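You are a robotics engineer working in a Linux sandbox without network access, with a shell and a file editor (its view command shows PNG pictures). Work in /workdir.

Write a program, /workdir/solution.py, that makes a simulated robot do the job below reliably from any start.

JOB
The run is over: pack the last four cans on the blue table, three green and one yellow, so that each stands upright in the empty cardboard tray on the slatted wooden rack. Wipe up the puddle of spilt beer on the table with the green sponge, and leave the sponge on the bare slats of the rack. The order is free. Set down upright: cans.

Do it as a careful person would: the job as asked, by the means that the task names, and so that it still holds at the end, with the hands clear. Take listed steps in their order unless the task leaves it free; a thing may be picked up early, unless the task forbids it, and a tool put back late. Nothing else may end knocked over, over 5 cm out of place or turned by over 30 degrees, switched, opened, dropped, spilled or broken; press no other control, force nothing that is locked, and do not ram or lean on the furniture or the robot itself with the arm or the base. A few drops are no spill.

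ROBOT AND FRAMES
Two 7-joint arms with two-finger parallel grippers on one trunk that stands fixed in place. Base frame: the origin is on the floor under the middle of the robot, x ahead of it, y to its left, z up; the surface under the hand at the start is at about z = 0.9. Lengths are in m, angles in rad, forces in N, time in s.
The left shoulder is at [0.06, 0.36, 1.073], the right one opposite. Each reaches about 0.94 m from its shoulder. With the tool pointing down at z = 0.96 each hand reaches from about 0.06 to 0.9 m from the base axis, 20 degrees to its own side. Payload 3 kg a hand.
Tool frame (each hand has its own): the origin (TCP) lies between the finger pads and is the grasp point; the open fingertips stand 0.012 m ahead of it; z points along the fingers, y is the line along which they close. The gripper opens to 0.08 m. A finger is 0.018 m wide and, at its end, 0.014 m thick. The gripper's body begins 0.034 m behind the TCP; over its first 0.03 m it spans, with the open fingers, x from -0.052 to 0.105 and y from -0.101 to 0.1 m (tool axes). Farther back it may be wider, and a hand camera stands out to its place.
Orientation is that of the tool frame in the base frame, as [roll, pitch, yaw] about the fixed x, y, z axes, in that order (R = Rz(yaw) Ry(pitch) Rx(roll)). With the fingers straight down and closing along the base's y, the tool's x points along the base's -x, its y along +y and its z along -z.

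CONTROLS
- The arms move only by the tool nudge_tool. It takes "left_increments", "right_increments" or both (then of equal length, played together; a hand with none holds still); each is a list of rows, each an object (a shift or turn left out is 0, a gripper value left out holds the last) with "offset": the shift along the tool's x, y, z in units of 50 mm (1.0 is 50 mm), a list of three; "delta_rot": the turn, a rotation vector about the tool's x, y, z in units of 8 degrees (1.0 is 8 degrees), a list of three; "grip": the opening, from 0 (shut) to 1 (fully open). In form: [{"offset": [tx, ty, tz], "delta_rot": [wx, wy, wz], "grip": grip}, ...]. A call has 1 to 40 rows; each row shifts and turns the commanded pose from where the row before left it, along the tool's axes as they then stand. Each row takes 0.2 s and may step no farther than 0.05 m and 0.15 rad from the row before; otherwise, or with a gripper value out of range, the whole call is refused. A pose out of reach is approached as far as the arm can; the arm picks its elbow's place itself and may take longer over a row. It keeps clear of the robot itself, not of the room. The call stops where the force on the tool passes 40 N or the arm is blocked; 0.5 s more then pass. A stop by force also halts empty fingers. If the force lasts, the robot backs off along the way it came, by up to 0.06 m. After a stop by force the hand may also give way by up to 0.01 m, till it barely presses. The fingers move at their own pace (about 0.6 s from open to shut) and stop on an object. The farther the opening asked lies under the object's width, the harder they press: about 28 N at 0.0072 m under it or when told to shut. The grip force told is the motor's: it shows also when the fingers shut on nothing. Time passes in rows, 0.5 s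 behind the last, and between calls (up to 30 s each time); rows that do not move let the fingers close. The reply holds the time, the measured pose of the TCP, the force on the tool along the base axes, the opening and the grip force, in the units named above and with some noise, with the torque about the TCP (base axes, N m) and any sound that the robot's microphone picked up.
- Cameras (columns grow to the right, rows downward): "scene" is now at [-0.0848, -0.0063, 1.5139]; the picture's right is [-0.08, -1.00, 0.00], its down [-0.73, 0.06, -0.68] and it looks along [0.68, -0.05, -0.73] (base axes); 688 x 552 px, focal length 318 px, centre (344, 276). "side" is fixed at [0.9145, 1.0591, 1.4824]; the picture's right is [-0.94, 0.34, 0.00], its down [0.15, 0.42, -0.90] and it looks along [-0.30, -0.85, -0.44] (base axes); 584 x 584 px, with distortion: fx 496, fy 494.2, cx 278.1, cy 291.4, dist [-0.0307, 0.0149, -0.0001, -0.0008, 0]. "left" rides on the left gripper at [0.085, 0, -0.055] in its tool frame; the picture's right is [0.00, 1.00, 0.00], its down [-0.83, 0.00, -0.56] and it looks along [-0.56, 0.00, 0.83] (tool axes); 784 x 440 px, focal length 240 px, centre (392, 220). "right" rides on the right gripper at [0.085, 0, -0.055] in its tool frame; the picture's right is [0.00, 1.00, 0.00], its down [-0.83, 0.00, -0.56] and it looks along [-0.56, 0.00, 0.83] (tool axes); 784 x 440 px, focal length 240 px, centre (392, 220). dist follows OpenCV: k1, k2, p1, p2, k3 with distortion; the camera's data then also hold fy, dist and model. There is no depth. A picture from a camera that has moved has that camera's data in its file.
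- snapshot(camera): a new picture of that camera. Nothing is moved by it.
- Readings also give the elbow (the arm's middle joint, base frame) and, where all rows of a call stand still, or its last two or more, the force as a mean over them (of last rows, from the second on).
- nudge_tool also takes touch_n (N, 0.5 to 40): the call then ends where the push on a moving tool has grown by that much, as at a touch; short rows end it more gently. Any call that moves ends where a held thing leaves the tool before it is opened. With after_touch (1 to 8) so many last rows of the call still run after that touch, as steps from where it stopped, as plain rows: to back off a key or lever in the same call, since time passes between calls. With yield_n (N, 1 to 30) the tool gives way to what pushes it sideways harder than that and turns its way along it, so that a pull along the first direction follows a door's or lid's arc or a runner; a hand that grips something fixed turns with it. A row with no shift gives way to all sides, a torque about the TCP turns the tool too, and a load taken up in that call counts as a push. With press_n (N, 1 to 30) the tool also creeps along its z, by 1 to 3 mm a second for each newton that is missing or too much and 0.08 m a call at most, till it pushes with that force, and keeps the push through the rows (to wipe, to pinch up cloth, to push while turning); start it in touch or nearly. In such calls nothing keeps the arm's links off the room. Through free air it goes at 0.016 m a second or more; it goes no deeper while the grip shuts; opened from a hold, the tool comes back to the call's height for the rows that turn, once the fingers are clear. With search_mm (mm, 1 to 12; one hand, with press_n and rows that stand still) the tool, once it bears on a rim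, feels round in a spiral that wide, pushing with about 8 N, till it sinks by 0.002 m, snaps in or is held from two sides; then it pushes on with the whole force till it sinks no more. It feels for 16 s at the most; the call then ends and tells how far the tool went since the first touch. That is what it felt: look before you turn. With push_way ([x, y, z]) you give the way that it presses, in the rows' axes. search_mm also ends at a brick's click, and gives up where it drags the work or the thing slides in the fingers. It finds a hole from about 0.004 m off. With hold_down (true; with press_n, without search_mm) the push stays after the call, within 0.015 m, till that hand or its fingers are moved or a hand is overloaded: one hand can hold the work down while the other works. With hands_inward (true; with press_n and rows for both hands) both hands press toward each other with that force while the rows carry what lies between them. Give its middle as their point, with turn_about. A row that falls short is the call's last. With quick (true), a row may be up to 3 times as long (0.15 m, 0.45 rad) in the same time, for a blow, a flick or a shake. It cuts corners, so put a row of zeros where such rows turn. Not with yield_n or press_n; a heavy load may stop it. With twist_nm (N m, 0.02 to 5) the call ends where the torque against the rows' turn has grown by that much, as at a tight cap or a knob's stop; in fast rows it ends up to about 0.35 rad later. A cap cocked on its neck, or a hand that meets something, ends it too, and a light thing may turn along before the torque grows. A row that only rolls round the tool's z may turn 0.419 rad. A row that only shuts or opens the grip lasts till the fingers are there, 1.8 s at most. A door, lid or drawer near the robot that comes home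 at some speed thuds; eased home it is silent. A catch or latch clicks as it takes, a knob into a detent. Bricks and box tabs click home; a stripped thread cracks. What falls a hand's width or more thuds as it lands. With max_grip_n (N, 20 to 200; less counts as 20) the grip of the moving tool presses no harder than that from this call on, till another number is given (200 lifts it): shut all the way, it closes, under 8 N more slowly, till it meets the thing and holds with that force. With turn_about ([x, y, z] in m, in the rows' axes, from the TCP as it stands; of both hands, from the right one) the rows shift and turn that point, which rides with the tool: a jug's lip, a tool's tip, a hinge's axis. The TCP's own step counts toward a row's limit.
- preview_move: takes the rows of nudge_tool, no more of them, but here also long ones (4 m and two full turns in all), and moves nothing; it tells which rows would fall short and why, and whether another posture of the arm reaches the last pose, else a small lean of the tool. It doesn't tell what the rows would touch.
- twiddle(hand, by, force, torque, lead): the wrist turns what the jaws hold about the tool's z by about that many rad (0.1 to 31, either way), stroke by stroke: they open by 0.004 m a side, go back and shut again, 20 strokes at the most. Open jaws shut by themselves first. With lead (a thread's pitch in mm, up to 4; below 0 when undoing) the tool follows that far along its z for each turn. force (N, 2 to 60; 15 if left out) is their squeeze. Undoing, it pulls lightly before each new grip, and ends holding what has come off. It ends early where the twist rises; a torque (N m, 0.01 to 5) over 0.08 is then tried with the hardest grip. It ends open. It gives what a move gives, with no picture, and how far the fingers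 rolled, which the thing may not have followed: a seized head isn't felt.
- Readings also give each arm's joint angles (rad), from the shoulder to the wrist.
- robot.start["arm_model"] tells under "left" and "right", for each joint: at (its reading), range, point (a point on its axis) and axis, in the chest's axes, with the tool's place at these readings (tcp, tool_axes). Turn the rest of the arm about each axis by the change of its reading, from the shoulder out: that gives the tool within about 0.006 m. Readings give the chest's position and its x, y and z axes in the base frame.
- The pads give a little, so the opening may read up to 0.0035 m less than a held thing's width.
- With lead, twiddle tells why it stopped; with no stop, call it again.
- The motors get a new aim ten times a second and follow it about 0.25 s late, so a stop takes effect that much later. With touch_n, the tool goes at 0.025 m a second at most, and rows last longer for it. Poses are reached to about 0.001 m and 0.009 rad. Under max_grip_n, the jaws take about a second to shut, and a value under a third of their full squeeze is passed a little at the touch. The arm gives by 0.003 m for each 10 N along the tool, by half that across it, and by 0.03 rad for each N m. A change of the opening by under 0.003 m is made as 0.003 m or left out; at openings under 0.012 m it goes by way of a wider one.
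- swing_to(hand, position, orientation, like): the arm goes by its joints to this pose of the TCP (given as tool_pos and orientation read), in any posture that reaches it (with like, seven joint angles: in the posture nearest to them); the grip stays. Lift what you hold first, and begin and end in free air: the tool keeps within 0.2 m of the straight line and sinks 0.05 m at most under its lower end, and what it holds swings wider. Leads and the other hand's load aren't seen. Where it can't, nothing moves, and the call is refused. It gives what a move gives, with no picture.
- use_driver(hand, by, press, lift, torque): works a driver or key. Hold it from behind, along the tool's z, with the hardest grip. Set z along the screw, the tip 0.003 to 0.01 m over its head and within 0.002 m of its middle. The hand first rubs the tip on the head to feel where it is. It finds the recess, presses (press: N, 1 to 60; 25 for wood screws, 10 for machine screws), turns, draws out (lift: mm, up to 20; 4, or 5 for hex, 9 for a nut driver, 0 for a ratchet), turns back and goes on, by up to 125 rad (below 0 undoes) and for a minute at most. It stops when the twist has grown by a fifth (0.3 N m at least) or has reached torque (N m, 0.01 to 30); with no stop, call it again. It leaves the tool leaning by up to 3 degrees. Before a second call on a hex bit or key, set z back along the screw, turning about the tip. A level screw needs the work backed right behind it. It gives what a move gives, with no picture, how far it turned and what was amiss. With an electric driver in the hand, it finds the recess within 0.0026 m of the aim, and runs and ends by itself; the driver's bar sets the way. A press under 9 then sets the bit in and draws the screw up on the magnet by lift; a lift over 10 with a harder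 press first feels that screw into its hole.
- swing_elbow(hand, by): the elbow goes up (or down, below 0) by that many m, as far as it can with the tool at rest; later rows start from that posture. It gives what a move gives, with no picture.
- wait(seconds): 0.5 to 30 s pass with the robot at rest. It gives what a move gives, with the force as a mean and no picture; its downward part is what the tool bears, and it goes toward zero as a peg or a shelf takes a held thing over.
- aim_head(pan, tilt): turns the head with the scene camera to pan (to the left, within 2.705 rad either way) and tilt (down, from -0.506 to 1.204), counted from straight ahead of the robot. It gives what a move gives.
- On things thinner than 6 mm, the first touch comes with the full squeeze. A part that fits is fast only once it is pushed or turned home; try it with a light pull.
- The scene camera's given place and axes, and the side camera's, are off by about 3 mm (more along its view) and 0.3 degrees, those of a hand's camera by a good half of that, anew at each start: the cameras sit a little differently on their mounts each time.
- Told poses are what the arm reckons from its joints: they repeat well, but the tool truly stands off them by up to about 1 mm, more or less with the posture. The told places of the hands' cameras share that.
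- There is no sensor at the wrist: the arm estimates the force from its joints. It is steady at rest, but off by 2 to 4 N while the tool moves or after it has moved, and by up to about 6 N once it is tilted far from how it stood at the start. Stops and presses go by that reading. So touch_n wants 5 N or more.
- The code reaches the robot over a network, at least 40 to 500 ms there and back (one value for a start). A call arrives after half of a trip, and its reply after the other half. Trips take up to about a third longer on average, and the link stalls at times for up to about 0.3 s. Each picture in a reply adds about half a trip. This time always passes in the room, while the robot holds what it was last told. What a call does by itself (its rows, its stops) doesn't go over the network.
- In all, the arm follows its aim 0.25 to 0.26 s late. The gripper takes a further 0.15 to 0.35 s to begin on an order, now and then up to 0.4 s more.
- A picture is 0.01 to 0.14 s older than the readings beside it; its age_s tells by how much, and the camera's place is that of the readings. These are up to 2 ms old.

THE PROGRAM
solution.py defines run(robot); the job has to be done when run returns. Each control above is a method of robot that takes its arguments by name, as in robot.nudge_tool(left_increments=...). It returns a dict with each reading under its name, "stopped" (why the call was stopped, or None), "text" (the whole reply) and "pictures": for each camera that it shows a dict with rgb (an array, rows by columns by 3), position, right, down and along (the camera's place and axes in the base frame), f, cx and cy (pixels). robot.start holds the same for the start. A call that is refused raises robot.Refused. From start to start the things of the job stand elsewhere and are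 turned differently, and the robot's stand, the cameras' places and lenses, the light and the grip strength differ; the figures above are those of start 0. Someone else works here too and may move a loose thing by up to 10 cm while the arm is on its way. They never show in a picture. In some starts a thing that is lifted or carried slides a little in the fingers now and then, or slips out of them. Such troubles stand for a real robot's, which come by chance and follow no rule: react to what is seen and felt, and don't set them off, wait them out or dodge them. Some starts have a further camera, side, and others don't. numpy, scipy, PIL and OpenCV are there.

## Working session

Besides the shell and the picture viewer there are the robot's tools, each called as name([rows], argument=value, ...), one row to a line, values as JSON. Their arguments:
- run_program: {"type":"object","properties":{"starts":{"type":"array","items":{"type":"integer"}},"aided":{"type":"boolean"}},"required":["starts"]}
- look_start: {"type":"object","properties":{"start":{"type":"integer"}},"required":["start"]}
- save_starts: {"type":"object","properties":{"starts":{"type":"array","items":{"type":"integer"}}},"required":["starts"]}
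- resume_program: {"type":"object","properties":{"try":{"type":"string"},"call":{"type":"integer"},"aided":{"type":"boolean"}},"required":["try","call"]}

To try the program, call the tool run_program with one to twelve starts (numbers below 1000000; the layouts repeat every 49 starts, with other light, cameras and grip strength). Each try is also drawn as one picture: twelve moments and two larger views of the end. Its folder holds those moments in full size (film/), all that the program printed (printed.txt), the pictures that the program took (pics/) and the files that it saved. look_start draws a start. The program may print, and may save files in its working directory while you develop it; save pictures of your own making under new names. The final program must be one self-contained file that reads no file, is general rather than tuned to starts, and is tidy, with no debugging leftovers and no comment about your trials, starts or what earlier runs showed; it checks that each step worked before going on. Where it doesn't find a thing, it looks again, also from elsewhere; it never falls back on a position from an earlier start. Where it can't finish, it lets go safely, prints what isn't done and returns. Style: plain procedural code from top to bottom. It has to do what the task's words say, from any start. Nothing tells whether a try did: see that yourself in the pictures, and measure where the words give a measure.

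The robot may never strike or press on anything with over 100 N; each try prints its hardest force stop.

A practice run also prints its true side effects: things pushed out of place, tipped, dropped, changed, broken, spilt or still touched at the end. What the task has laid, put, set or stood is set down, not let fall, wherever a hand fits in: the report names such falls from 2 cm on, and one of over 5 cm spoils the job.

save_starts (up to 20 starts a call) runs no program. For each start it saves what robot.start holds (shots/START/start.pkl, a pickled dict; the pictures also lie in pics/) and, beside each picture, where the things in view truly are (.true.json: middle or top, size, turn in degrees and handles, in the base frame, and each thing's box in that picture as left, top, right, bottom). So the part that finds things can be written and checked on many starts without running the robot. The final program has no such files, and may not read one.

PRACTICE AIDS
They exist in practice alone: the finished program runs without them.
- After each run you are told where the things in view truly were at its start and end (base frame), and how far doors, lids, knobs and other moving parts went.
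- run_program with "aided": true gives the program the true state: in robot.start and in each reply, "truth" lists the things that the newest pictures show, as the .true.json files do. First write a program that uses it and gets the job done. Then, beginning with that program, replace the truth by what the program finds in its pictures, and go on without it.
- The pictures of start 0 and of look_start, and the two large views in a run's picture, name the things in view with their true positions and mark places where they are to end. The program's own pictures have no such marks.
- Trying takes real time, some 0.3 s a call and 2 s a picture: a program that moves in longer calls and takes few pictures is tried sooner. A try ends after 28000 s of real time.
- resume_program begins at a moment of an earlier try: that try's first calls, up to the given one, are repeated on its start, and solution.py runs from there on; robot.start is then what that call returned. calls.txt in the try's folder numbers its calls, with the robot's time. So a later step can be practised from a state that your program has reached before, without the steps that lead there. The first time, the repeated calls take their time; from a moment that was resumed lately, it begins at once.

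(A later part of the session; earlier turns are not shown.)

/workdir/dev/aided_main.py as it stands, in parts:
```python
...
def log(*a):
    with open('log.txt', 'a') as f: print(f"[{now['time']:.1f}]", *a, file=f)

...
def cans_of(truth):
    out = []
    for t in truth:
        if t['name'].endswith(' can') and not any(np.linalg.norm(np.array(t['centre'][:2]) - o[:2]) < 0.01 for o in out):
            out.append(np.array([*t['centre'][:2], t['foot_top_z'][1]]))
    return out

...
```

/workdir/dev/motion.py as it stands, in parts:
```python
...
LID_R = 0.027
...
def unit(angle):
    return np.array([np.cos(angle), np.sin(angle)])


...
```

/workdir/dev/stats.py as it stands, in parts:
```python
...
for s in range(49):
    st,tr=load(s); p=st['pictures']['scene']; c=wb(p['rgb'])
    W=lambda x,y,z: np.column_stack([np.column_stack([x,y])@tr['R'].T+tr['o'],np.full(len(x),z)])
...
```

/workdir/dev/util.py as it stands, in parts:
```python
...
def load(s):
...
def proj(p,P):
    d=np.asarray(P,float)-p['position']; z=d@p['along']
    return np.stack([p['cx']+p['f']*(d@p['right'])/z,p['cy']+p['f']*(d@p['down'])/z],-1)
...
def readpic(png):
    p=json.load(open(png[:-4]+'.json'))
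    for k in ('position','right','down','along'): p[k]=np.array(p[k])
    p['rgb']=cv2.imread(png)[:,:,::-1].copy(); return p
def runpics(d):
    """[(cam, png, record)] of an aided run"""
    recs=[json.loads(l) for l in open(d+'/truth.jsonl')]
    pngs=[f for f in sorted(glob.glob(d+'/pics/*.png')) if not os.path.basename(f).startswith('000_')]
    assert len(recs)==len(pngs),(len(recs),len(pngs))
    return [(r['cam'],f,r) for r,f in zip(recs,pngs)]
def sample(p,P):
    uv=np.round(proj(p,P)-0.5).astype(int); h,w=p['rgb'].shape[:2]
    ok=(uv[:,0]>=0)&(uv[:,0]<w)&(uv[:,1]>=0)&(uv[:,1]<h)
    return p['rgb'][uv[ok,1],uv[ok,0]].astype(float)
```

View /workdir/dev/a.png

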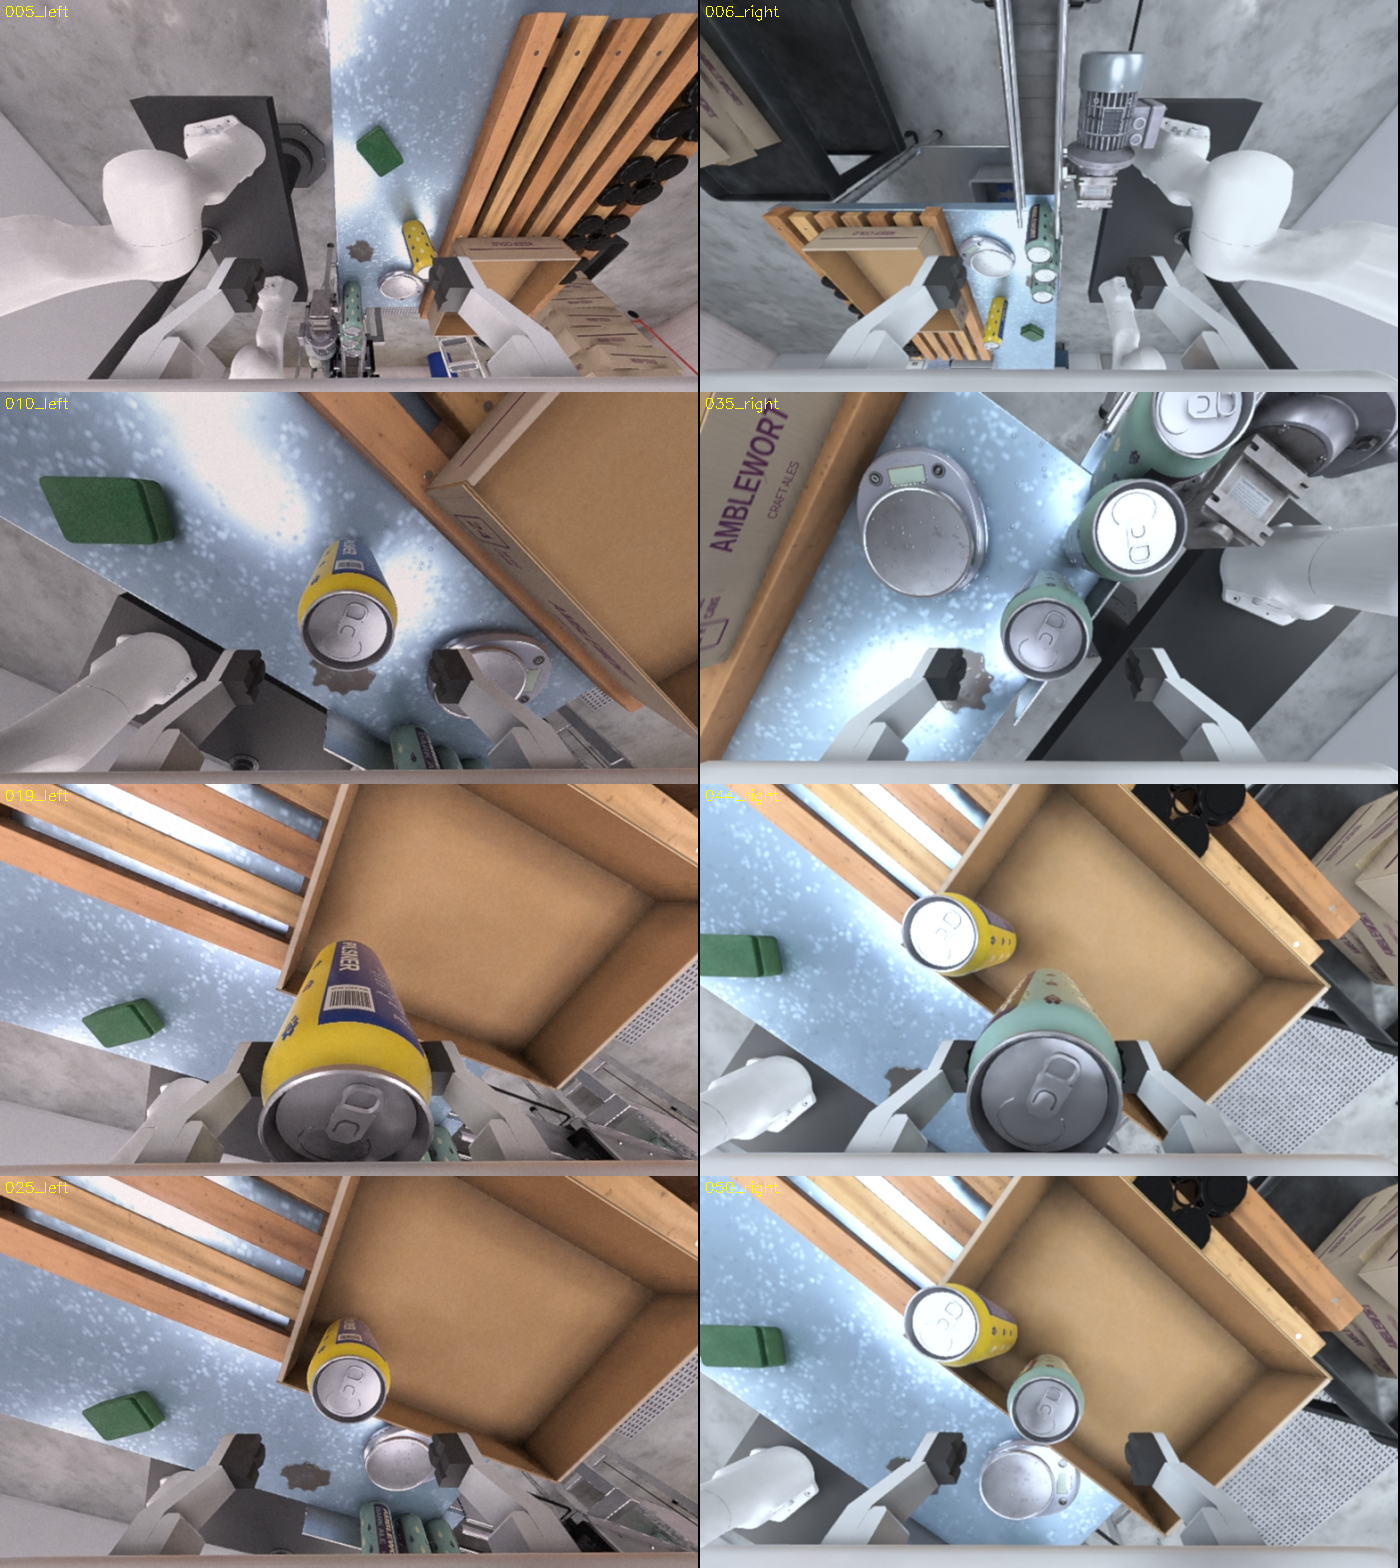

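```bash
cd /workdir/dev; cat > data.py <<'E'
from util import *
def all_pics(cams=('scene','left','right'), starts=True, runs='/workdir/runs/008_*'):
    """yields (tag, cam, picture, cans[(x,y,top,name)], sponge|None, tr, now)"""
    if starts:
        for s in range(49):
            st,tr=load(s)
            for cam in cams:
                cans=[(*c,1.057,n) for c,n in zip(tr['cans'],tr['names'])]
                p={k:(np.array(v) if isinstance(v,list) else v) for k,v in st['pictures'][cam].items()}
                yield f's{s}',cam,p,cans,tr['sponge'],tr,None
    for d in sorted(glob.glob(runs)):
        s=int(d.split('start')[-1]); _,tr=load(s%49)
        for cam,f,r in runpics(d):
            if cam not in cams: continue
            cans=[(*t['centre'][:2],t['foot_top_z'][1],t['name']) for t in r['truth'] if t['name'].endswith(' can')]
            sp=[t for t in r['truth'] if t['name']=='sponge']
            yield f[14:-4].replace('/pics',''),cam,readpic(f),cans,(sp[0] if sp else None),tr,r['now']
E
cat > st2.py <<'E'
from data import *
def wb(rgb):
    L=np.log(rgb[::4,::4].reshape(-1,3).astype(np.float32)+8); L=L[(L.min(1)>np.log(50))&(L.max(1)<np.log(245))]
    L=L-L.mean(1,keepdims=True); c=np.zeros(3)
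    for r in (0.2,0.12,0.08,0.06):
        c=L[np.linalg.norm(L-c,axis=1)<r].mean(0)
    return c
canvas=np.full((620,1200,3),255,np.uint8)
col=dict(mint=(0,200,150),yellow=(220,200,0),table=(0,0,255),sponge=(0,100,0),puddle=(0,0,0),floor=(200,120,0),wood=(255,0,0),lid=(150,150,150))
res={}
for tag,cam,p,cans,sp,tr,now in all_pics():
    c=wb(p['rgb']); j=int(cam!='scene')
    W=lambda x,y,z: np.column_stack([np.column_stack([x,y])@tr['R'].T+tr['o'],np.full(len(x),z)])
    r=np.random.rand(2,200)
    S=[]
    if now is None or cam=='scene': S=[('table',W(0.36+0.1*r[0],0.06+0.02*r[1],0.9))]
    if now is None: S+=[('puddle',W(0.41+0.03*r[0],-0.03+0.04*r[1],0.9))]
    if sp: S+=[('sponge',np.array(sp['centre'])+np.column_stack([0.03*(r.T-.5),np.full(200,0.016)]))]
    for x,y,top,n in cans:
        cxy=np.array([x,y]); d=p['position'][:2]-cxy; a=np.arctan2(d[1],d[0])+1.6*(r[0]-.5)
        if np.linalg.norm(d)<0.05 or (j and np.linalg.norm(d)>0.2): continue
        S+=[('mint' if n[0]=='d' else 'yellow',np.column_stack([x+0.031*np.cos(a),y+0.031*np.sin(a),np.full(200,top-0.011)]))]
        S+=[('lid',np.column_stack([cxy+0.03*(r.T-.5),np.full(200,top-.002)]))]
    for k,P in S:
        uv=proj(p,P)
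        if j and (uv[:,1].max()>280): continue
        v=sample(p,P)
        if len(v)<150: continue
        L=np.log(np.median(v,0)+8); M=L-c
        cv2.circle(canvas,(int(600*j+280+350*(M[1]-M[0])),int(110-350*(M[2]-M[1]))),2,col[k],-1)
        res.setdefault((k,j),[]).append([*(np.diff(L-c)),L.mean()])
    res.setdefault(('wb',j),[]).append([*np.diff(c),0])
for k,v in sorted(res.items()): print(k,len(v),np.round(np.percentile(v,[5,50,95],axis=0).T,2).tolist())
cv2.imwrite('a.png',canvas[:,:,::-1])
E
python st2.py
```

```text
('lid', 0) 428 [[-0.01, 0.01, 0.03], [-0.0, 0.02, 0.03], [4.86, 5.05, 5.53]]
('lid', 1) 166 [[-0.04, 0.01, 0.02], [-0.04, 0.0, 0.03], [5.03, 5.47, 5.57]]
('mint', 0) 321 [[0.11, 0.17, 0.2], [-0.08, -0.06, -0.03], [4.87, 5.05, 5.22]]
('mint', 1) 163 [[0.14, 0.17, 0.21], [-0.12, -0.08, -0.05], [4.56, 4.89, 5.18]]
('puddle', 0) 49 [[-0.03, -0.02, -0.0], [-0.05, -0.03, -0.02], [4.19, 4.34, 4.48]]
('puddle', 1) 54 [[-0.06, 0.0, 0.02], [-0.06, -0.01, 0.02], [4.62, 5.02, 5.42]]
('sponge', 0) 107 [[0.23, 0.38, 0.43], [-0.33, -0.28, -0.17], [4.01, 4.47, 4.65]]
('sponge', 1) 135 [[0.29, 0.44, 0.52], [-0.44, -0.32, -0.24], [4.13, 4.36, 4.72]]
('table', 0) 107 [[0.12, 0.14, 0.16], [-0.02, 0.09, 0.1], [4.71, 4.92, 5.04]]
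('table', 1) 36 [[-0.01, 0.1, 0.14], [-0.03, 0.03, 0.11], [5.05, 5.42, 5.57]]
('wb', 0) 107 [[-0.08, -0.02, 0.1], [-0.02, 0.01, 0.09], [0.0, 0.0, 0.0]]
('wb', 1) 399 [[-0.1, -0.0, 0.11], [-0.03, 0.02, 0.1], [0.0, 0.0, 0.0]]
('yellow', 0) 107 [[-0.12, -0.09, -0.06], [-0.97, -0.76, -0.46], [4.88, 5.02, 5.2]]
('yellow', 1) 69 [[-0.21, -0.14, -0.1], [-1.18, -1.04, -0.52], [4.62, 4.84, 5.06]]
```

View /workdir/dev/a.png

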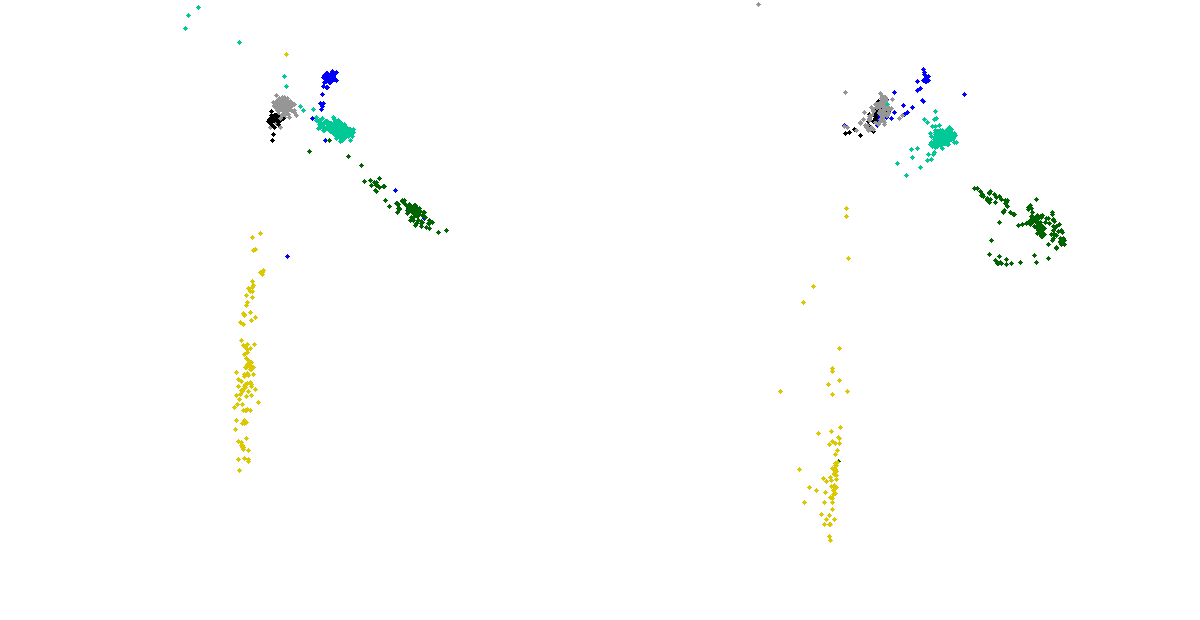

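```bash
cd /workdir/dev; cat > vision.py <<'E'
from motion import *

# ---- seeing

def with_colours(picture):
    """Adds the white-balanced log colours and a mask for each kind of surface."""
    rgb = np.asarray(picture["rgb"], np.float32)
    colour = np.log(cv2.GaussianBlur(rgb, (0, 0), 0.7) + 8)
    greys = colour[::4, ::4].reshape(-1, 3)
    greys = greys[(greys.min(1) > np.log(50)) & (greys.max(1) < np.log(245))]
    greys = greys - greys.mean(1, keepdims=True)
    cast = np.zeros(3, np.float32)
    for radius in (0.2, 0.12, 0.08, 0.06):
        near = greys[np.linalg.norm(greys - cast, axis=1) < radius]
        cast = near.mean(0) if len(near) else cast
    colour -= cast
    light, a, b = colour.mean(2), colour[..., 1] - colour[..., 0], colour[..., 2] - colour[..., 1]
    mint = (a > 0.08) & (a < 0.28) & (b < -0.01) & (b > -0.2)
    yellow = (b < -0.35) & (a > 0.28 * b) & (a < 0.05)
    masks = {
        "metal": ((np.hypot(a, b) < 0.08) & (light > 4.4)) | (rgb.min(2) > 225),
        "paint": mint | yellow,
        "sponge": (a > 0.22) & (b < -0.13) & (light < 4.95),
        "table": (a > 0.07) & (b > 0.03),
        "brown": (a < -0.06) & (b < -0.1) & (a < 0.3 * b),
        "beer": (a > -0.1) & (a < 0.05) & (b > -0.11) & (b < 0.03) & (light > 3.9),
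    }
    view = {key: np.asarray(picture[key], float) for key in ("position", "right", "down", "along", "f", "cx", "cy")}
    return {**view, "colour": colour, **{name: mask.astype(np.float32) for name, mask in masks.items()}}


def pixels_of(view, xy, z):
    d = np.concatenate([xy, np.broadcast_to(z, xy.shape[:-1])[..., None]], -1) - view["position"]
    depth = np.maximum(d @ view["along"], 1e-3)
    return np.stack([view["cx"] + view["f"] * (d @ view["right"]) / depth - 0.5,
                     view["cy"] + view["f"] * (d @ view["down"]) / depth - 0.5], -1).astype(np.float32)


def sample(view, layer, xy, z):
    """The layer's values where the points xy (rows x columns x 2) at height z show."""
    return cv2.remap(view[layer], pixels_of(view, xy, z), None, cv2.INTER_LINEAR)


def grid(centre, reach, step, angle=0.0):
    ticks = np.arange(-round(reach / step), round(reach / step) + 1) * step
    return centre[:2] + ticks[:, None, None] * unit(angle) + ticks[None, :, None] * unit(angle + np.pi / 2)


def ring(radius, count=24):
    return radius * unit(np.arange(count) * 2 * np.pi / count).T


def lid_score(view, centres, top):
    """How well each centre fits a bare lid with a sharp rim over a painted shoulder."""
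    centres = centres[:, None]
    metal = sample(view, "metal", centres + np.vstack([ring(0.01, 6), ring(0.022, 16)]), top).mean(1)
    to_camera = view["position"][:2] - centres
    facing = np.arctan2(to_camera[..., 1], to_camera[..., 0]) + np.linspace(-1.2, 1.2, 11)
    paint = sample(view, "paint", centres + 0.032 * np.stack([np.cos(facing), np.sin(facing)], -1), top - 0.011).mean(1)
    step = sample(view, "colour", centres + ring(LID_R - 0.002), top) - sample(view, "colour", centres + ring(LID_R + 0.002), top)
    rim = np.minimum(np.linalg.norm(step, axis=2) / 0.4, 1).mean(1)
    return metal * paint * rim, metal, paint, rim


def find_lids(view, top, centre, reach):
    """Centres of the can lids at that height, the clearest first."""
    points = grid(centre, reach, 0.003)
    metal = cv2.blur(sample(view, "metal", points, top), (11, 11))
    paint = cv2.blur(sample(view, "paint", points, top), (27, 27))
    points = points[(metal > 0.7) & (paint > 0.04)][:30000]
    if not len(points):
        return []
    scores = lid_score(view, points, top)[0]
    lids = []
    while scores.max() > 0.1:
        best = points[scores.argmax()]
        scores[np.linalg.norm(points - best, axis=1) < 0.05] = 0
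        near = grid(best, 0.004, 0.0005).reshape(-1, 2)
        s = lid_score(view, near, top)
        i = s[0].argmax()
        lids.append(np.array([*near[i], top, *[x[i] for x in s]]))
    return lids
E
cat > ev_can.py <<'E'
from data import *
from vision import *
import time,sys
E=[];FP=[];MISS=[]
t0=time.time();n=0
for tag,cam,p,cans,sp,tr,nw in all_pics(('scene',)):
    v=with_colours(p); n+=1
    lids=find_lids(v,1.057,np.array([0.5,0.1]),0.7)
    C=[p['position'][:2]+(np.array(c[:2])-p['position'][:2])*(1.057-p['position'][2])/(c[2]-p['position'][2]) for c in cans]
    for c,cc in zip(C,cans):
        d=[np.linalg.norm(l[:2]-c) for l in lids]
        if d and min(d)<0.03: l=lids[np.argmin(d)]; E.append([*(l[:2]-c),cc[2],*l[3:]])
        else: MISS.append((tag,np.round(cc[:3],3)))
        if d and min(d)<0.03 and l[3]<0.3: print('weak',tag,np.round(l,2))
    for l in lids:
        if min([np.linalg.norm(l[:2]-c) for c in C])>=0.03: FP.append((tag,np.round(l,2)))
E=np.array(E); print((time.time()-t0)/n)
for m in (E[:,2]<1.07,E[:,2]>1.07): print(m.sum()); print(np.round(np.percentile(E[m],[0,5,50,95,100],axis=0),3))
print('miss',len(MISS),MISS[:30]); print('fp',len(FP)); [print(f) for f in FP[:30]]
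E
python ev_can.py
```

```text
weak 008_start15/029_scene [ 0.97 -0.23  1.06  0.26  1.    0.87  0.3 ]
weak 008_start15/041_scene [ 0.97 -0.23  1.06  0.24  1.    0.92  0.26]
weak 008_start15/044_scene [ 0.97 -0.23  1.06  0.24  1.    0.92  0.26]
weak 008_start15/069_scene [ 0.97 -0.23  1.06  0.24  1.    0.87  0.27]
weak 008_start15/069_scene [ 0.86 -0.23  1.06  0.29  0.99  0.95  0.31]
weak 008_start15/093_scene [ 0.97 -0.23  1.06  0.23  1.    0.92  0.25]
weak 008_start15/116_scene [ 0.97 -0.23  1.06  0.24  1.    0.92  0.26]
weak 008_start15/116_scene [ 0.86 -0.23  1.06  0.3   0.99  0.95  0.31]
weak 008_start15/133_scene [ 0.96 -0.24  1.06  0.21  0.99  0.97  0.22]
weak 008_start15/141_scene [ 0.97 -0.23  1.06  0.24  1.    0.92  0.27]
weak 008_start15/141_scene [ 0.86 -0.04  1.06  0.28  0.86  0.93  0.35]
weak 008_start9/029_scene [ 0.98 -0.29  1.06  0.19  1.    0.9   0.22]
weak 008_start9/054_scene [ 0.98 -0.29  1.06  0.2   0.99  0.93  0.21]
weak 008_start9/054_scene [ 0.88 -0.29  1.06  0.24  0.99  1.    0.24]
weak 008_start9/079_scene [ 0.98 -0.29  1.06  0.19  1.    0.91  0.21]
weak 008_start9/079_scene [ 0.88 -0.29  1.06  0.25  0.98  1.    0.25]
weak 008_start9/103_scene [ 0.98 -0.29  1.06  0.19  1.    0.88  0.21]
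weak 008_start9/103_scene [ 0.88 -0.29  1.06  0.25  1.    1.    0.25]
weak 008_start9/121_scene [ 0.98 -0.29  1.06  0.19  1.    0.92  0.21]
weak 008_start9/121_scene [ 0.88 -0.29  1.06  0.26  1.    1.    0.26]
weak 008_start9/129_scene [ 0.98 -0.29  1.06  0.19  1.    0.89  0.21]
weak 008_start9/129_scene [ 0.88 -0.29  1.06  0.25  1.    1.    0.25]
0.07364045125301753
282
[[-1.000e-02 -1.300e-02  1.057e+00  3.110e-01  6.740e-01  8.250e-01
   3.990e-01]
 [-5.000e-03 -7.000e-03  1.057e+00  4.210e-01  8.580e-01  9.150e-01
   5.170e-01]
 [ 2.000e-03 -1.000e-03  1.057e+00  7.730e-01  9.990e-01  9.980e-01
   7.940e-01]
 [ 7.000e-03  5.000e-03  1.057e+00  9.950e-01  1.000e+00  1.000e+00
   9.970e-01]
 [ 1.400e-02  1.100e-02  1.057e+00  1.000e+00  1.000e+00  1.000e+00
   1.000e+00]]
146
[[-0.015 -0.009  1.102  0.187  0.813  0.841  0.209]
 [-0.012 -0.005  1.102  0.234  0.922  0.871  0.243]
 [ 0.005  0.004  1.102  0.452  0.987  0.94   0.487]
 [ 0.012  0.011  1.102  0.564  1.     1.     0.617]
 [ 0.015  0.014  1.102  0.666  1.     1.     0.668]]
miss 0 []
fp 347
('s0', array([0.15, 0.34, 1.06, 0.23, 1.  , 0.55, 0.42]))
('s0', array([ 0.36, -0.37,  1.06,  0.18,  0.83,  0.36,  0.61]))
('s0', array([ 0.3 , -0.34,  1.06,  0.15,  0.99,  0.27,  0.58]))
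('s0', array([0.2 , 0.31, 1.06, 0.12, 0.93, 0.36, 0.34]))
('s1', array([0.15, 0.38, 1.06, 0.24, 0.95, 0.64, 0.4 ]))
('s1', array([ 0.33, -0.25,  1.06,  0.17,  0.68,  0.36,  0.7 ]))
('s1', array([0.19, 0.35, 1.06, 0.12, 0.92, 0.43, 0.31]))
('s1', array([0.64, 0.66, 1.06, 0.11, 0.56, 0.35, 0.56]))
('s1', array([0.67, 0.61, 1.06, 0.12, 0.76, 0.27, 0.57]))
('s2', array([0.16, 0.32, 1.06, 0.17, 1.  , 0.63, 0.27]))
('s2', array([ 0.35, -0.42,  1.06,  0.18,  0.82,  0.36,  0.59]))
('s2', array([ 0.29, -0.37,  1.06,  0.16,  0.91,  0.26,  0.67]))
('s2', array([0.67, 0.48, 1.06, 0.11, 0.65, 0.35, 0.51]))
('s3', array([ 0.3 , -0.37,  1.06,  0.17,  0.82,  0.36,  0.57]))
('s3', array([ 0.25, -0.33,  1.06,  0.16,  0.92,  0.25,  0.69]))
('s3', array([0.15, 0.34, 1.06, 0.16, 0.69, 0.54, 0.42]))
('s4', array([0.15, 0.34, 1.06, 0.22, 1.  , 0.55, 0.41]))
('s4', array([ 0.29, -0.33,  1.06,  0.2 ,  0.86,  0.36,  0.63]))
('s4', array([ 0.36, -0.39,  1.06,  0.16,  0.95,  0.27,  0.6 ]))
('s4', array([0.64, 0.56, 1.06, 0.12, 0.53, 0.45, 0.49]))
('s5', array([0.15, 0.38, 1.06, 0.26, 0.96, 0.63, 0.43]))
('s5', array([ 0.32, -0.26,  1.06,  0.15,  0.65,  0.36,  0.63]))
('s6', array([0.16, 0.35, 1.06, 0.28, 0.82, 0.73, 0.47]))
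('s6', array([ 0.32, -0.3 ,  1.06,  0.17,  0.86,  0.36,  0.54]))
('s6', array([ 0.38, -0.34,  1.06,  0.14,  0.87,  0.36,  0.45]))
('s6', array([0.64, 0.61, 1.06, 0.11, 0.62, 0.35, 0.49]))
('s6', array([0.67, 0.57, 1.06, 0.11, 0.66, 0.35, 0.48]))
('s7', array([0.16, 0.39, 1.06, 0.24, 0.99, 0.59, 0.4 ]))
('s7', array([ 0.3 , -0.24,  1.06,  0.17,  0.96,  0.26,  0.67]))
('s7', array([0.91, 0.67, 1.06, 0.12, 1.  , 0.44, 0.28]))
```

```bash
cd /workdir/dev; python - <<'E'
import re
s=open('vision.py').read()
s=s.replace('''    paint = sample(view, "paint", centres + 0.032 * np.stack([np.cos(facing), np.sin(facing)], -1), top - 0.011).mean(1)
''','''    shoulder = centres + 0.032 * np.stack([np.cos(facing), np.sin(facing)], -1)
    paint = np.mean([sample(view, "paint", shoulder, top - depth).mean(1) for depth in (0.011, 0.018)], axis=0)
''').replace("return metal * paint * rim,","return metal * paint ** 3 * rim,")
open('vision.py','w').write(s)
E
cat > ev_can.py <<'E'
from data import *
from vision import *
import time,sys
np.set_printoptions(suppress=True,linewidth=200)
E=[];FP=[];MISS=[]
t0=time.time();n=0
for tag,cam,p,cans,sp,tr,nw in all_pics(('scene',)):
    v=with_colours(p); n+=1
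    lids=find_lids(v,1.057,np.array([0.5,0.1]),0.7)
    C=[p['position'][:2]+(np.array(c[:2])-p['position'][:2])*(1.057-p['position'][2])/(c[2]-p['position'][2]) for c in cans]
    for c,cc in zip(C,cans):
        d=[np.linalg.norm(l[:2]-c) for l in lids]
        if d and min(d)<0.03: l=lids[np.argmin(d)]; E.append([*(l[:2]-c),cc[2],*l[3:]])
        else: MISS.append((tag,np.round(cc[:3],3)))
    for l in lids:
        if min([np.linalg.norm(l[:2]-c) for c in C])>=0.03: FP.append((tag,np.round(l,2)))
E=np.array(E); print((time.time()-t0)/n)
for m in (E[:,2]<1.07,E[:,2]>1.07): print(m.sum()); print(np.round(np.percentile(E[m],[0,5,50,95,100],axis=0),3))
print('miss',len(MISS),MISS[:30]); print('fp',len(FP)); [print(f) for f in sorted(FP,key=lambda f:-f[1][3])[:12]]
print('HAND'); E=[]
for tag,cam,p,cans,sp,tr,nw in all_pics(('left','right'),starts=False):
    t=np.array(nw[cam+'_tool_pos'])
    for c in cans:
        if np.linalg.norm(t[:2]-c[:2])<0.01 and t[2]-c[2]>0.02 and nw[cam+'_gripper_width']>0.075:
            v=with_colours(p); lids=find_lids(v,c[2],t,0.14)
            d=[np.linalg.norm(l[:2]-c[:2]) for l in lids]
            if d and min(d)<0.03:
                l=lids[np.argmin(d)]; E.append([*(l[:2]-c[:2]),c[2],*l[3:]])
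            else: print('miss',tag)
            for l in lids:
                if min(np.linalg.norm(l[:2]-k[:2]) for k in cans)>0.03: print('fp',tag,np.round(l,2))
E=np.array(E)
for m in (E[:,2]<1.07,E[:,2]>1.07): print(m.sum()); print(np.round(np.percentile(E[m],[0,5,50,95,100],axis=0),4))
E
python ev_can.py
```

```text
0.07202291934289665
282
[[-0.005 -0.013  1.057  0.158  0.609  0.798  0.324]
 [-0.003 -0.009  1.057  0.3    0.776  0.888  0.437]
 [ 0.004 -0.002  1.057  0.619  0.988  0.976  0.715]
 [ 0.01   0.004  1.057  0.823  1.     0.999  0.883]
 [ 0.019  0.01   1.057  0.912  1.     1.     0.94 ]]
146
[[-0.013 -0.009  1.102  0.171  0.877  0.883  0.197]
 [-0.011 -0.006  1.102  0.186  0.916  0.917  0.227]
 [ 0.006  0.001  1.102  0.389  0.975  0.97   0.453]
 [ 0.013  0.009  1.102  0.529  1.     1.     0.581]
 [ 0.016  0.013  1.102  0.612  1.     1.     0.652]]
miss 0 []
fp 21
('s6', array([0.16, 0.35, 1.06, 0.15, 0.82, 0.73, 0.47]))
('008_start1/121_scene', array([0.16, 0.37, 1.06, 0.15, 0.82, 0.75, 0.44]))
('s10', array([0.15, 0.32, 1.06, 0.14, 0.81, 0.78, 0.37]))
('s48', array([0.17, 0.34, 1.06, 0.14, 0.85, 0.73, 0.43]))
('s21', array([0.17, 0.37, 1.06, 0.13, 0.95, 0.71, 0.38]))
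('s28', array([0.16, 0.33, 1.06, 0.13, 0.82, 0.72, 0.41]))
('s17', array([0.15, 0.35, 1.06, 0.12, 0.82, 0.73, 0.39]))
('s43', array([0.15, 0.33, 1.06, 0.12, 0.64, 0.73, 0.47]))
('008_start15/116_scene', array([0.19, 0.36, 1.06, 0.12, 0.81, 0.81, 0.27]))
('s14', array([0.17, 0.33, 1.06, 0.11, 0.8 , 0.82, 0.25]))
('s22', array([0.15, 0.37, 1.06, 0.11, 1.  , 0.64, 0.41]))
('008_start1/004_scene', array([0.15, 0.37, 1.06, 0.11, 0.82, 0.72, 0.38]))
HAND
miss 008_start15/025_right
miss 008_start15/074_left
miss 008_start24/049_right
32
[[-0.0077 -0.0051  1.057   0.3383  0.771   0.8224  0.631 ]
 [-0.0053 -0.0032  1.057   0.4074  0.7837  0.8897  0.6523]
 [-0.0019  0.0014  1.057   0.655   0.913   0.983   0.7758]
 [ 0.0007  0.0047  1.057   0.8995  1.      1.      0.9637]
 [ 0.001   0.0051  1.057   0.919   1.      1.      0.9978]]
30
[[-0.0056 -0.0028  1.102   0.416   0.737   0.8864  0.6266]
 [-0.0052 -0.0022  1.102   0.5122  0.7918  0.9039  0.6737]
 [-0.0028  0.0006  1.102   0.6675  0.9877  0.9841  0.7697]
 [-0.0004  0.0035  1.102   0.9282  1.      1.      0.9978]
 [ 0.0007  0.0043  1.102   0.9669  1.      1.      1.    ]]
```

```bash
cd /workdir/dev; cat > crop.py <<'E'
from data import *
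from vision import *
import util
ims=[]
for tag,cam,p,cans,sp,tr,nw in all_pics(('left','right'),starts=False):
    t=np.array(nw[cam+'_tool_pos'])
    for c in cans:
        if np.linalg.norm(t[:2]-c[:2])<0.01 and t[2]-c[2]>0.02 and nw[cam+'_gripper_width']>0.075 and (c[2]<1.07 or tag in('008_start15/025_right','008_start15/074_left','008_start24/049_right')):
            v=with_colours(p); v['rgb']=p['rgb']; G=grid(np.array(c),0.045,0.0006)
            im=sample(v,'rgb',G,c[2]).copy()
            cv2.circle(im,(75,75),45,(255,0,0),1); cv2.putText(im,tag[9:],(2,10),0,0.35,(255,255,0),1); ims.append(im)
util.grid(ims,9,'a.png')
E
python crop.py
```

```text
Traceback (most recent call last):
  File "/workdir/dev/crop.py", line 9, in <module>
    v=with_colours(p); v['rgb']=p['rgb']; G=grid(np.array(c),0.045,0.0006)
                                            ~~~~^^^^^^^^^^^^^^^^^^^^^^^^^^
  File "/workdir/dev/vision.py", line 46, in grid
    return centre[:2] + ticks[:, None, None] * unit(angle) + ticks[None, :, None] * unit(angle + np.pi / 2)
           ~~~~~~~~~~~^~~~~~~~~~~~~~~~~~~~~~~~~~~~~~~~~~~~
numpy._core._exceptions._UFuncNoLoopError: ufunc 'add' did not contain a loop with signature matching types (dtype('<U32'), dtype('float64')) -> None
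```

View /workdir/dev/a.png

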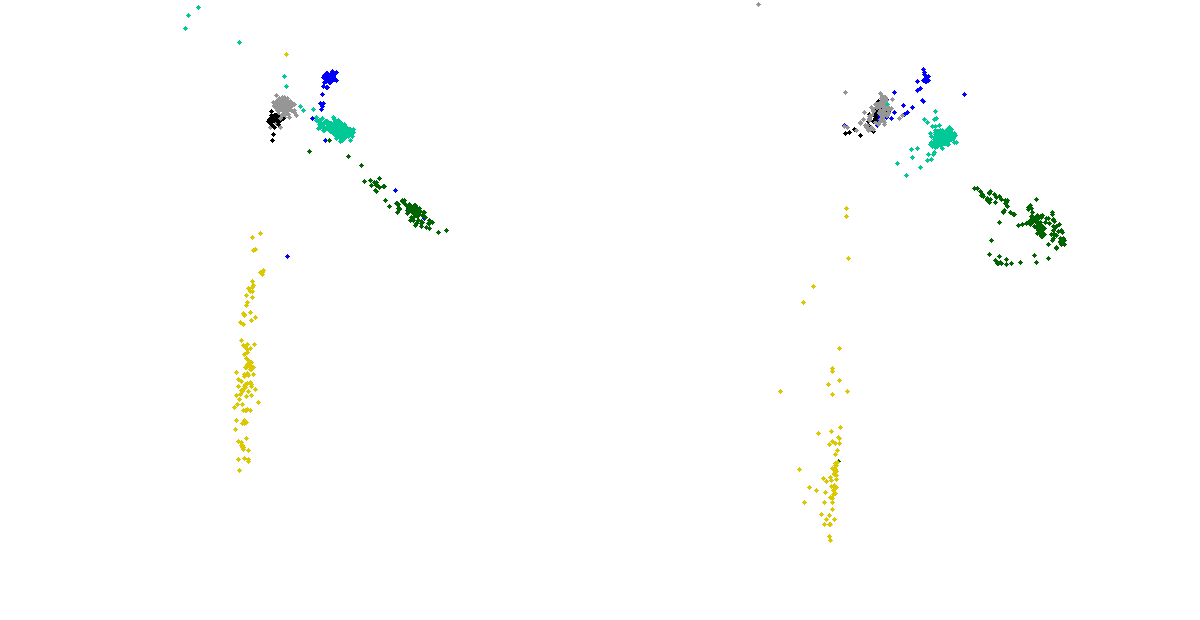

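```bash
cd /workdir/dev; sed -i 's/grid(np.array(c),0.045/grid(np.array(c[:2]),0.045/' crop.py; python crop.py
```

```text
(no output)
```

View /workdir/dev/a.png

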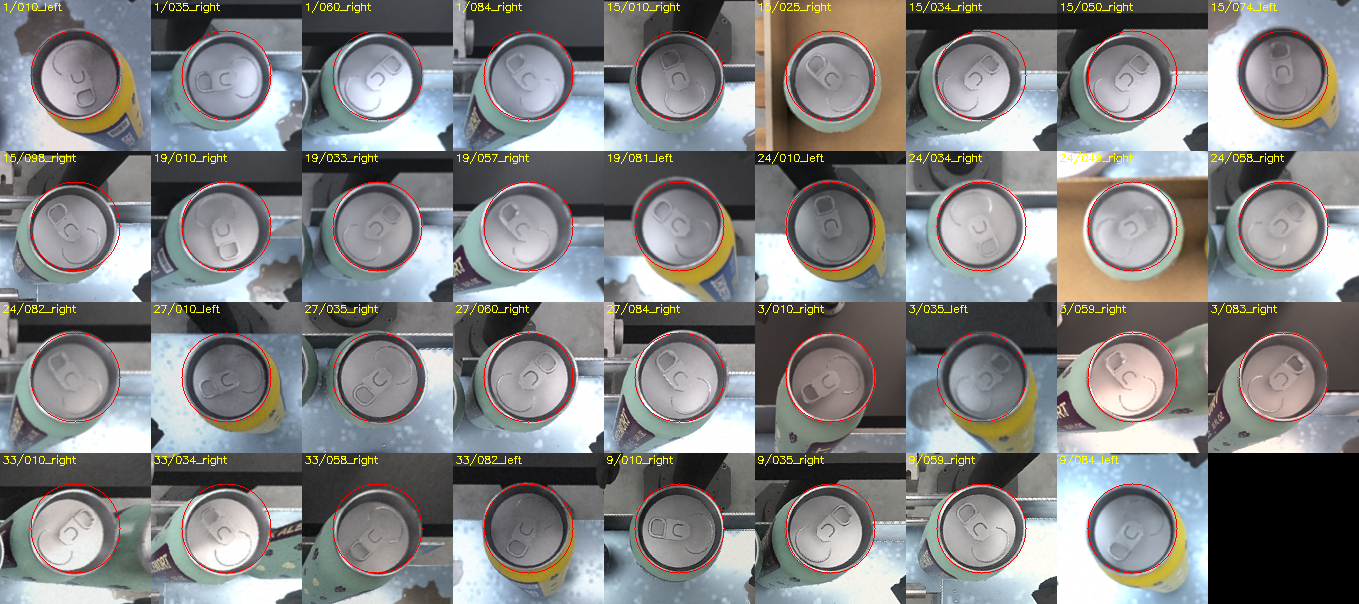

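```bash
cd /workdir/dev; cat > cast.py <<'E'
from data import *
np.set_printoptions(suppress=True,linewidth=250)
def wb(rgb):
    L=np.log(rgb[::4,::4].reshape(-1,3).astype(np.float32)+8); L=L[(L.min(1)>np.log(50))&(L.max(1)<np.log(245))]
    L=L-L.mean(1,keepdims=True); c=np.zeros(3)
    for r in (0.2,0.12,0.08,0.06):
        c=L[np.linalg.norm(L-c,axis=1)<r].mean(0)
    return c
for run,cam in (('008_start15','left'),('008_start15','right'),('008_start3','right')):
    print(run,cam)
    for f in sorted(glob.glob(f'/workdir/runs/{run}/pics/*_{cam}.png'))[:22]:
        p=readpic(f); c=wb(p['rgb']); s=np.log(np.median(p['rgb'][428:438,100:680].reshape(-1,3),0)+8)
        print(f[-14:-4].split('/')[-1][:3],np.round(100*np.diff(c)).astype(int),np.round(100*np.diff(s)).astype(int),round(s.mean(),2),end=' | ')
    print()
E
python cast.py
```

```text
008_start15 left
000 [-2  3] [-7 -1] 4.99 | 005 [-5  0] [-6  1] 5.07 | 030 [-5  0] [-5  0] 5.09 | 045 [-5  0] [-5  0] 5.16 | 070 [-5  0] [-5  1] 5.11 | 074 [ 7 10] [3 1] 4.97 | 077 [ 7 10] [-7  0] 4.88 | 080 [-5  1] [-6  2] 4.91 | 083 [-5  1] [-5 -2] 5.07 | 089 [-3  3] [-3 -2] 5.1 | 094 [-5  0] [-6  1] 5.1 | 117 [-5  0] [-6  1] 5.13 | 120 [ 8 10] [-7  3] 4.91 | 123 [ 8 10] [-3  2] 4.74 | 127 [ 8 11] [2 8] 4.87 | 131 [ 8 11] [4 8] 4.84 | 135 [6 9] [-14  -9] 4.92 | 142 [-5  0] [-6  1] 5.06 | 
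008_start15 right
000 [-2  0] [-2 -1] 5.24 | 006 [-2  0] [-2  0] 5.39 | 010 [-2  1] [-2 -1] 5.35 | 012 [-1  1] [-2 -1] 5.28 | 016 [-2  1] [-2  0] 5.33 | 019 [-1  0] [-2 -1] 5.47 | 025 [-1  0] [-1 -1] 5.44 | 031 [-2  0] [-2 -1] 5.28 | 034 [-2  1] [-2 -1] 5.3 | 037 [-1  2] [-2 -1] 5.19 | 040 [-2  1] [-3 -1] 5.27 | 046 [-2  0] [-2 -1] 5.35 | 050 [-2  1] [-2 -1] 5.29 | 052 [-2  2] [-2 -1] 5.23 | 056 [-2  0] [-2 -1] 5.31 | 059 [-2  0] [-3 -2] 5.34 | 065 [-2  0] [-3 -3] 5.29 | 071 [-2  0] [-2  0] 5.34 | 095 [-2  0] [-2 -1] 5.29 | 098 [-2  1] [-2  0] 5.38 | 101 [-2  1] [-1 -1] 5.38 | 104 [-1  0] [-1  0] 5.35 | 
008_start3 right
000 [-10  -3] [-9 -4] 5.26 | 006 [-10  -3] [-10  -3] 5.33 | 010 [-10  -3] [-12  -4] 5.08 | 013 [-9 -3] [-12  -3] 5.07 | 016 [-10  -3] [-13  -4] 5.13 | 019 [-10  -3] [-12  -4] 5.24 | 025 [-10  -3] [-12  -4] 5.37 | 031 [-10  -3] [-10  -3] 5.38 | 056 [-10  -3] [-10  -3] 5.32 | 059 [-10  -2] [-11  -3] 5.34 | 062 [-10  -2] [-10  -3] 5.37 | 065 [-10  -3] [-11  -3] 5.17 | 068 [-10  -3] [-13  -5] 5.32 | 074 [-10  -3] [-13  -6] 5.25 | 080 [-10  -3] [-9 -3] 5.47 | 083 [-10  -3] [-11  -4] 5.18 | 086 [-10  -2] [-11  -3] 5.21 | 089 [-10  -3] [-11  -4] 5.14 | 092 [-10  -3] [-13  -4] 5.25 | 098 [-10  -3] [-13  -5] 5.29 | 104 [-10  -3] [-10  -3] 5.37 | 130 [-10  -3] [-10  -3] 5.34 | 
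```

```bash
cd /workdir/dev; cat > cast.py <<'E'
from data import *
np.set_printoptions(suppress=True,linewidth=250)
def wb(rgb,radii=(0.2,0.12,0.08,0.06)):
    L=np.log(rgb[::4,::4].reshape(-1,3).astype(np.float32)+8); L=L[(L.min(1)>np.log(50))&(L.max(1)<np.log(245))]
    L=L-L.mean(1,keepdims=True); c=np.zeros(3)
    for r in radii:
        c=L[np.linalg.norm(L-c,axis=1)<r].mean(0)
    return np.diff(c)
D=[]
for s in range(49):
    st,tr=load(s)
    for cam in ('left','right'):
        im=st['pictures'][cam]['rgb']; D.append([*(wb(im)-wb(im[330:])),*(wb(im[424:])-wb(im[330:]))])
print(np.round(np.percentile(D,[0,5,50,95,100],axis=0),3))
for d in sorted(glob.glob('/workdir/runs/00[78]_*')):
    out=[]
    for cam in ('left','right'):
        fs=sorted(glob.glob(f'{d}/pics/*_{cam}.png')); a,b=readpic(fs[0])['rgb'],readpic(fs[1])['rgb']
        out+=[wb(b),wb(a[330:])-wb(b),wb(b[330:])-wb(b)]
    print(d[14:],np.round(100*np.array(out)).astype(int).tolist())
E
python cast.py
```

```text
[[-0.001 -0.    -0.014 -0.005]
 [ 0.002  0.001 -0.01  -0.003]
 [ 0.008  0.006  0.007  0.002]
 [ 0.055  0.047  0.015  0.007]
 [ 0.115  0.087  0.019  0.011]]
007_start0 [[-1, 4], [0, 0], [0, 0], [6, 7], [-1, 0], [0, 0]]
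007_start32 [[-3, 0], [-1, -1], [0, 0], [-6, -2], [-1, 0], [0, 0]]
007_start36 [[-1, 1], [-1, 0], [-1, 0], [-1, -1], [-1, 0], [-1, 0]]
008_start1 [[-5, 2], [-1, -1], [0, 0], [4, 5], [-1, -1], [0, 0]]
008_start15 [[-5, 0], [-2, -1], [0, 0], [-2, 0], [-1, -1], [0, -1]]
008_start19 [[0, 2], [-1, 0], [0, 0], [2, 4], [-1, 0], [-1, 0]]
008_start24 [[1, 0], [-1, 0], [0, 0], [0, 1], [-1, 0], [-1, 0]]
008_start27 [[1, 2], [0, 0], [0, 0], [-2, 1], [-2, 0], [0, 0]]
008_start3 [[4, 2], [0, 0], [0, 0], [-10, -3], [-1, 0], [0, 0]]
008_start33 [[0, 1], [0, 0], [0, 0], [-1, -1], [-1, 0], [0, 0]]
008_start9 [[6, 3], [-1, 0], [-1, 0], [-1, -3], [0, -1], [0, 0]]
```

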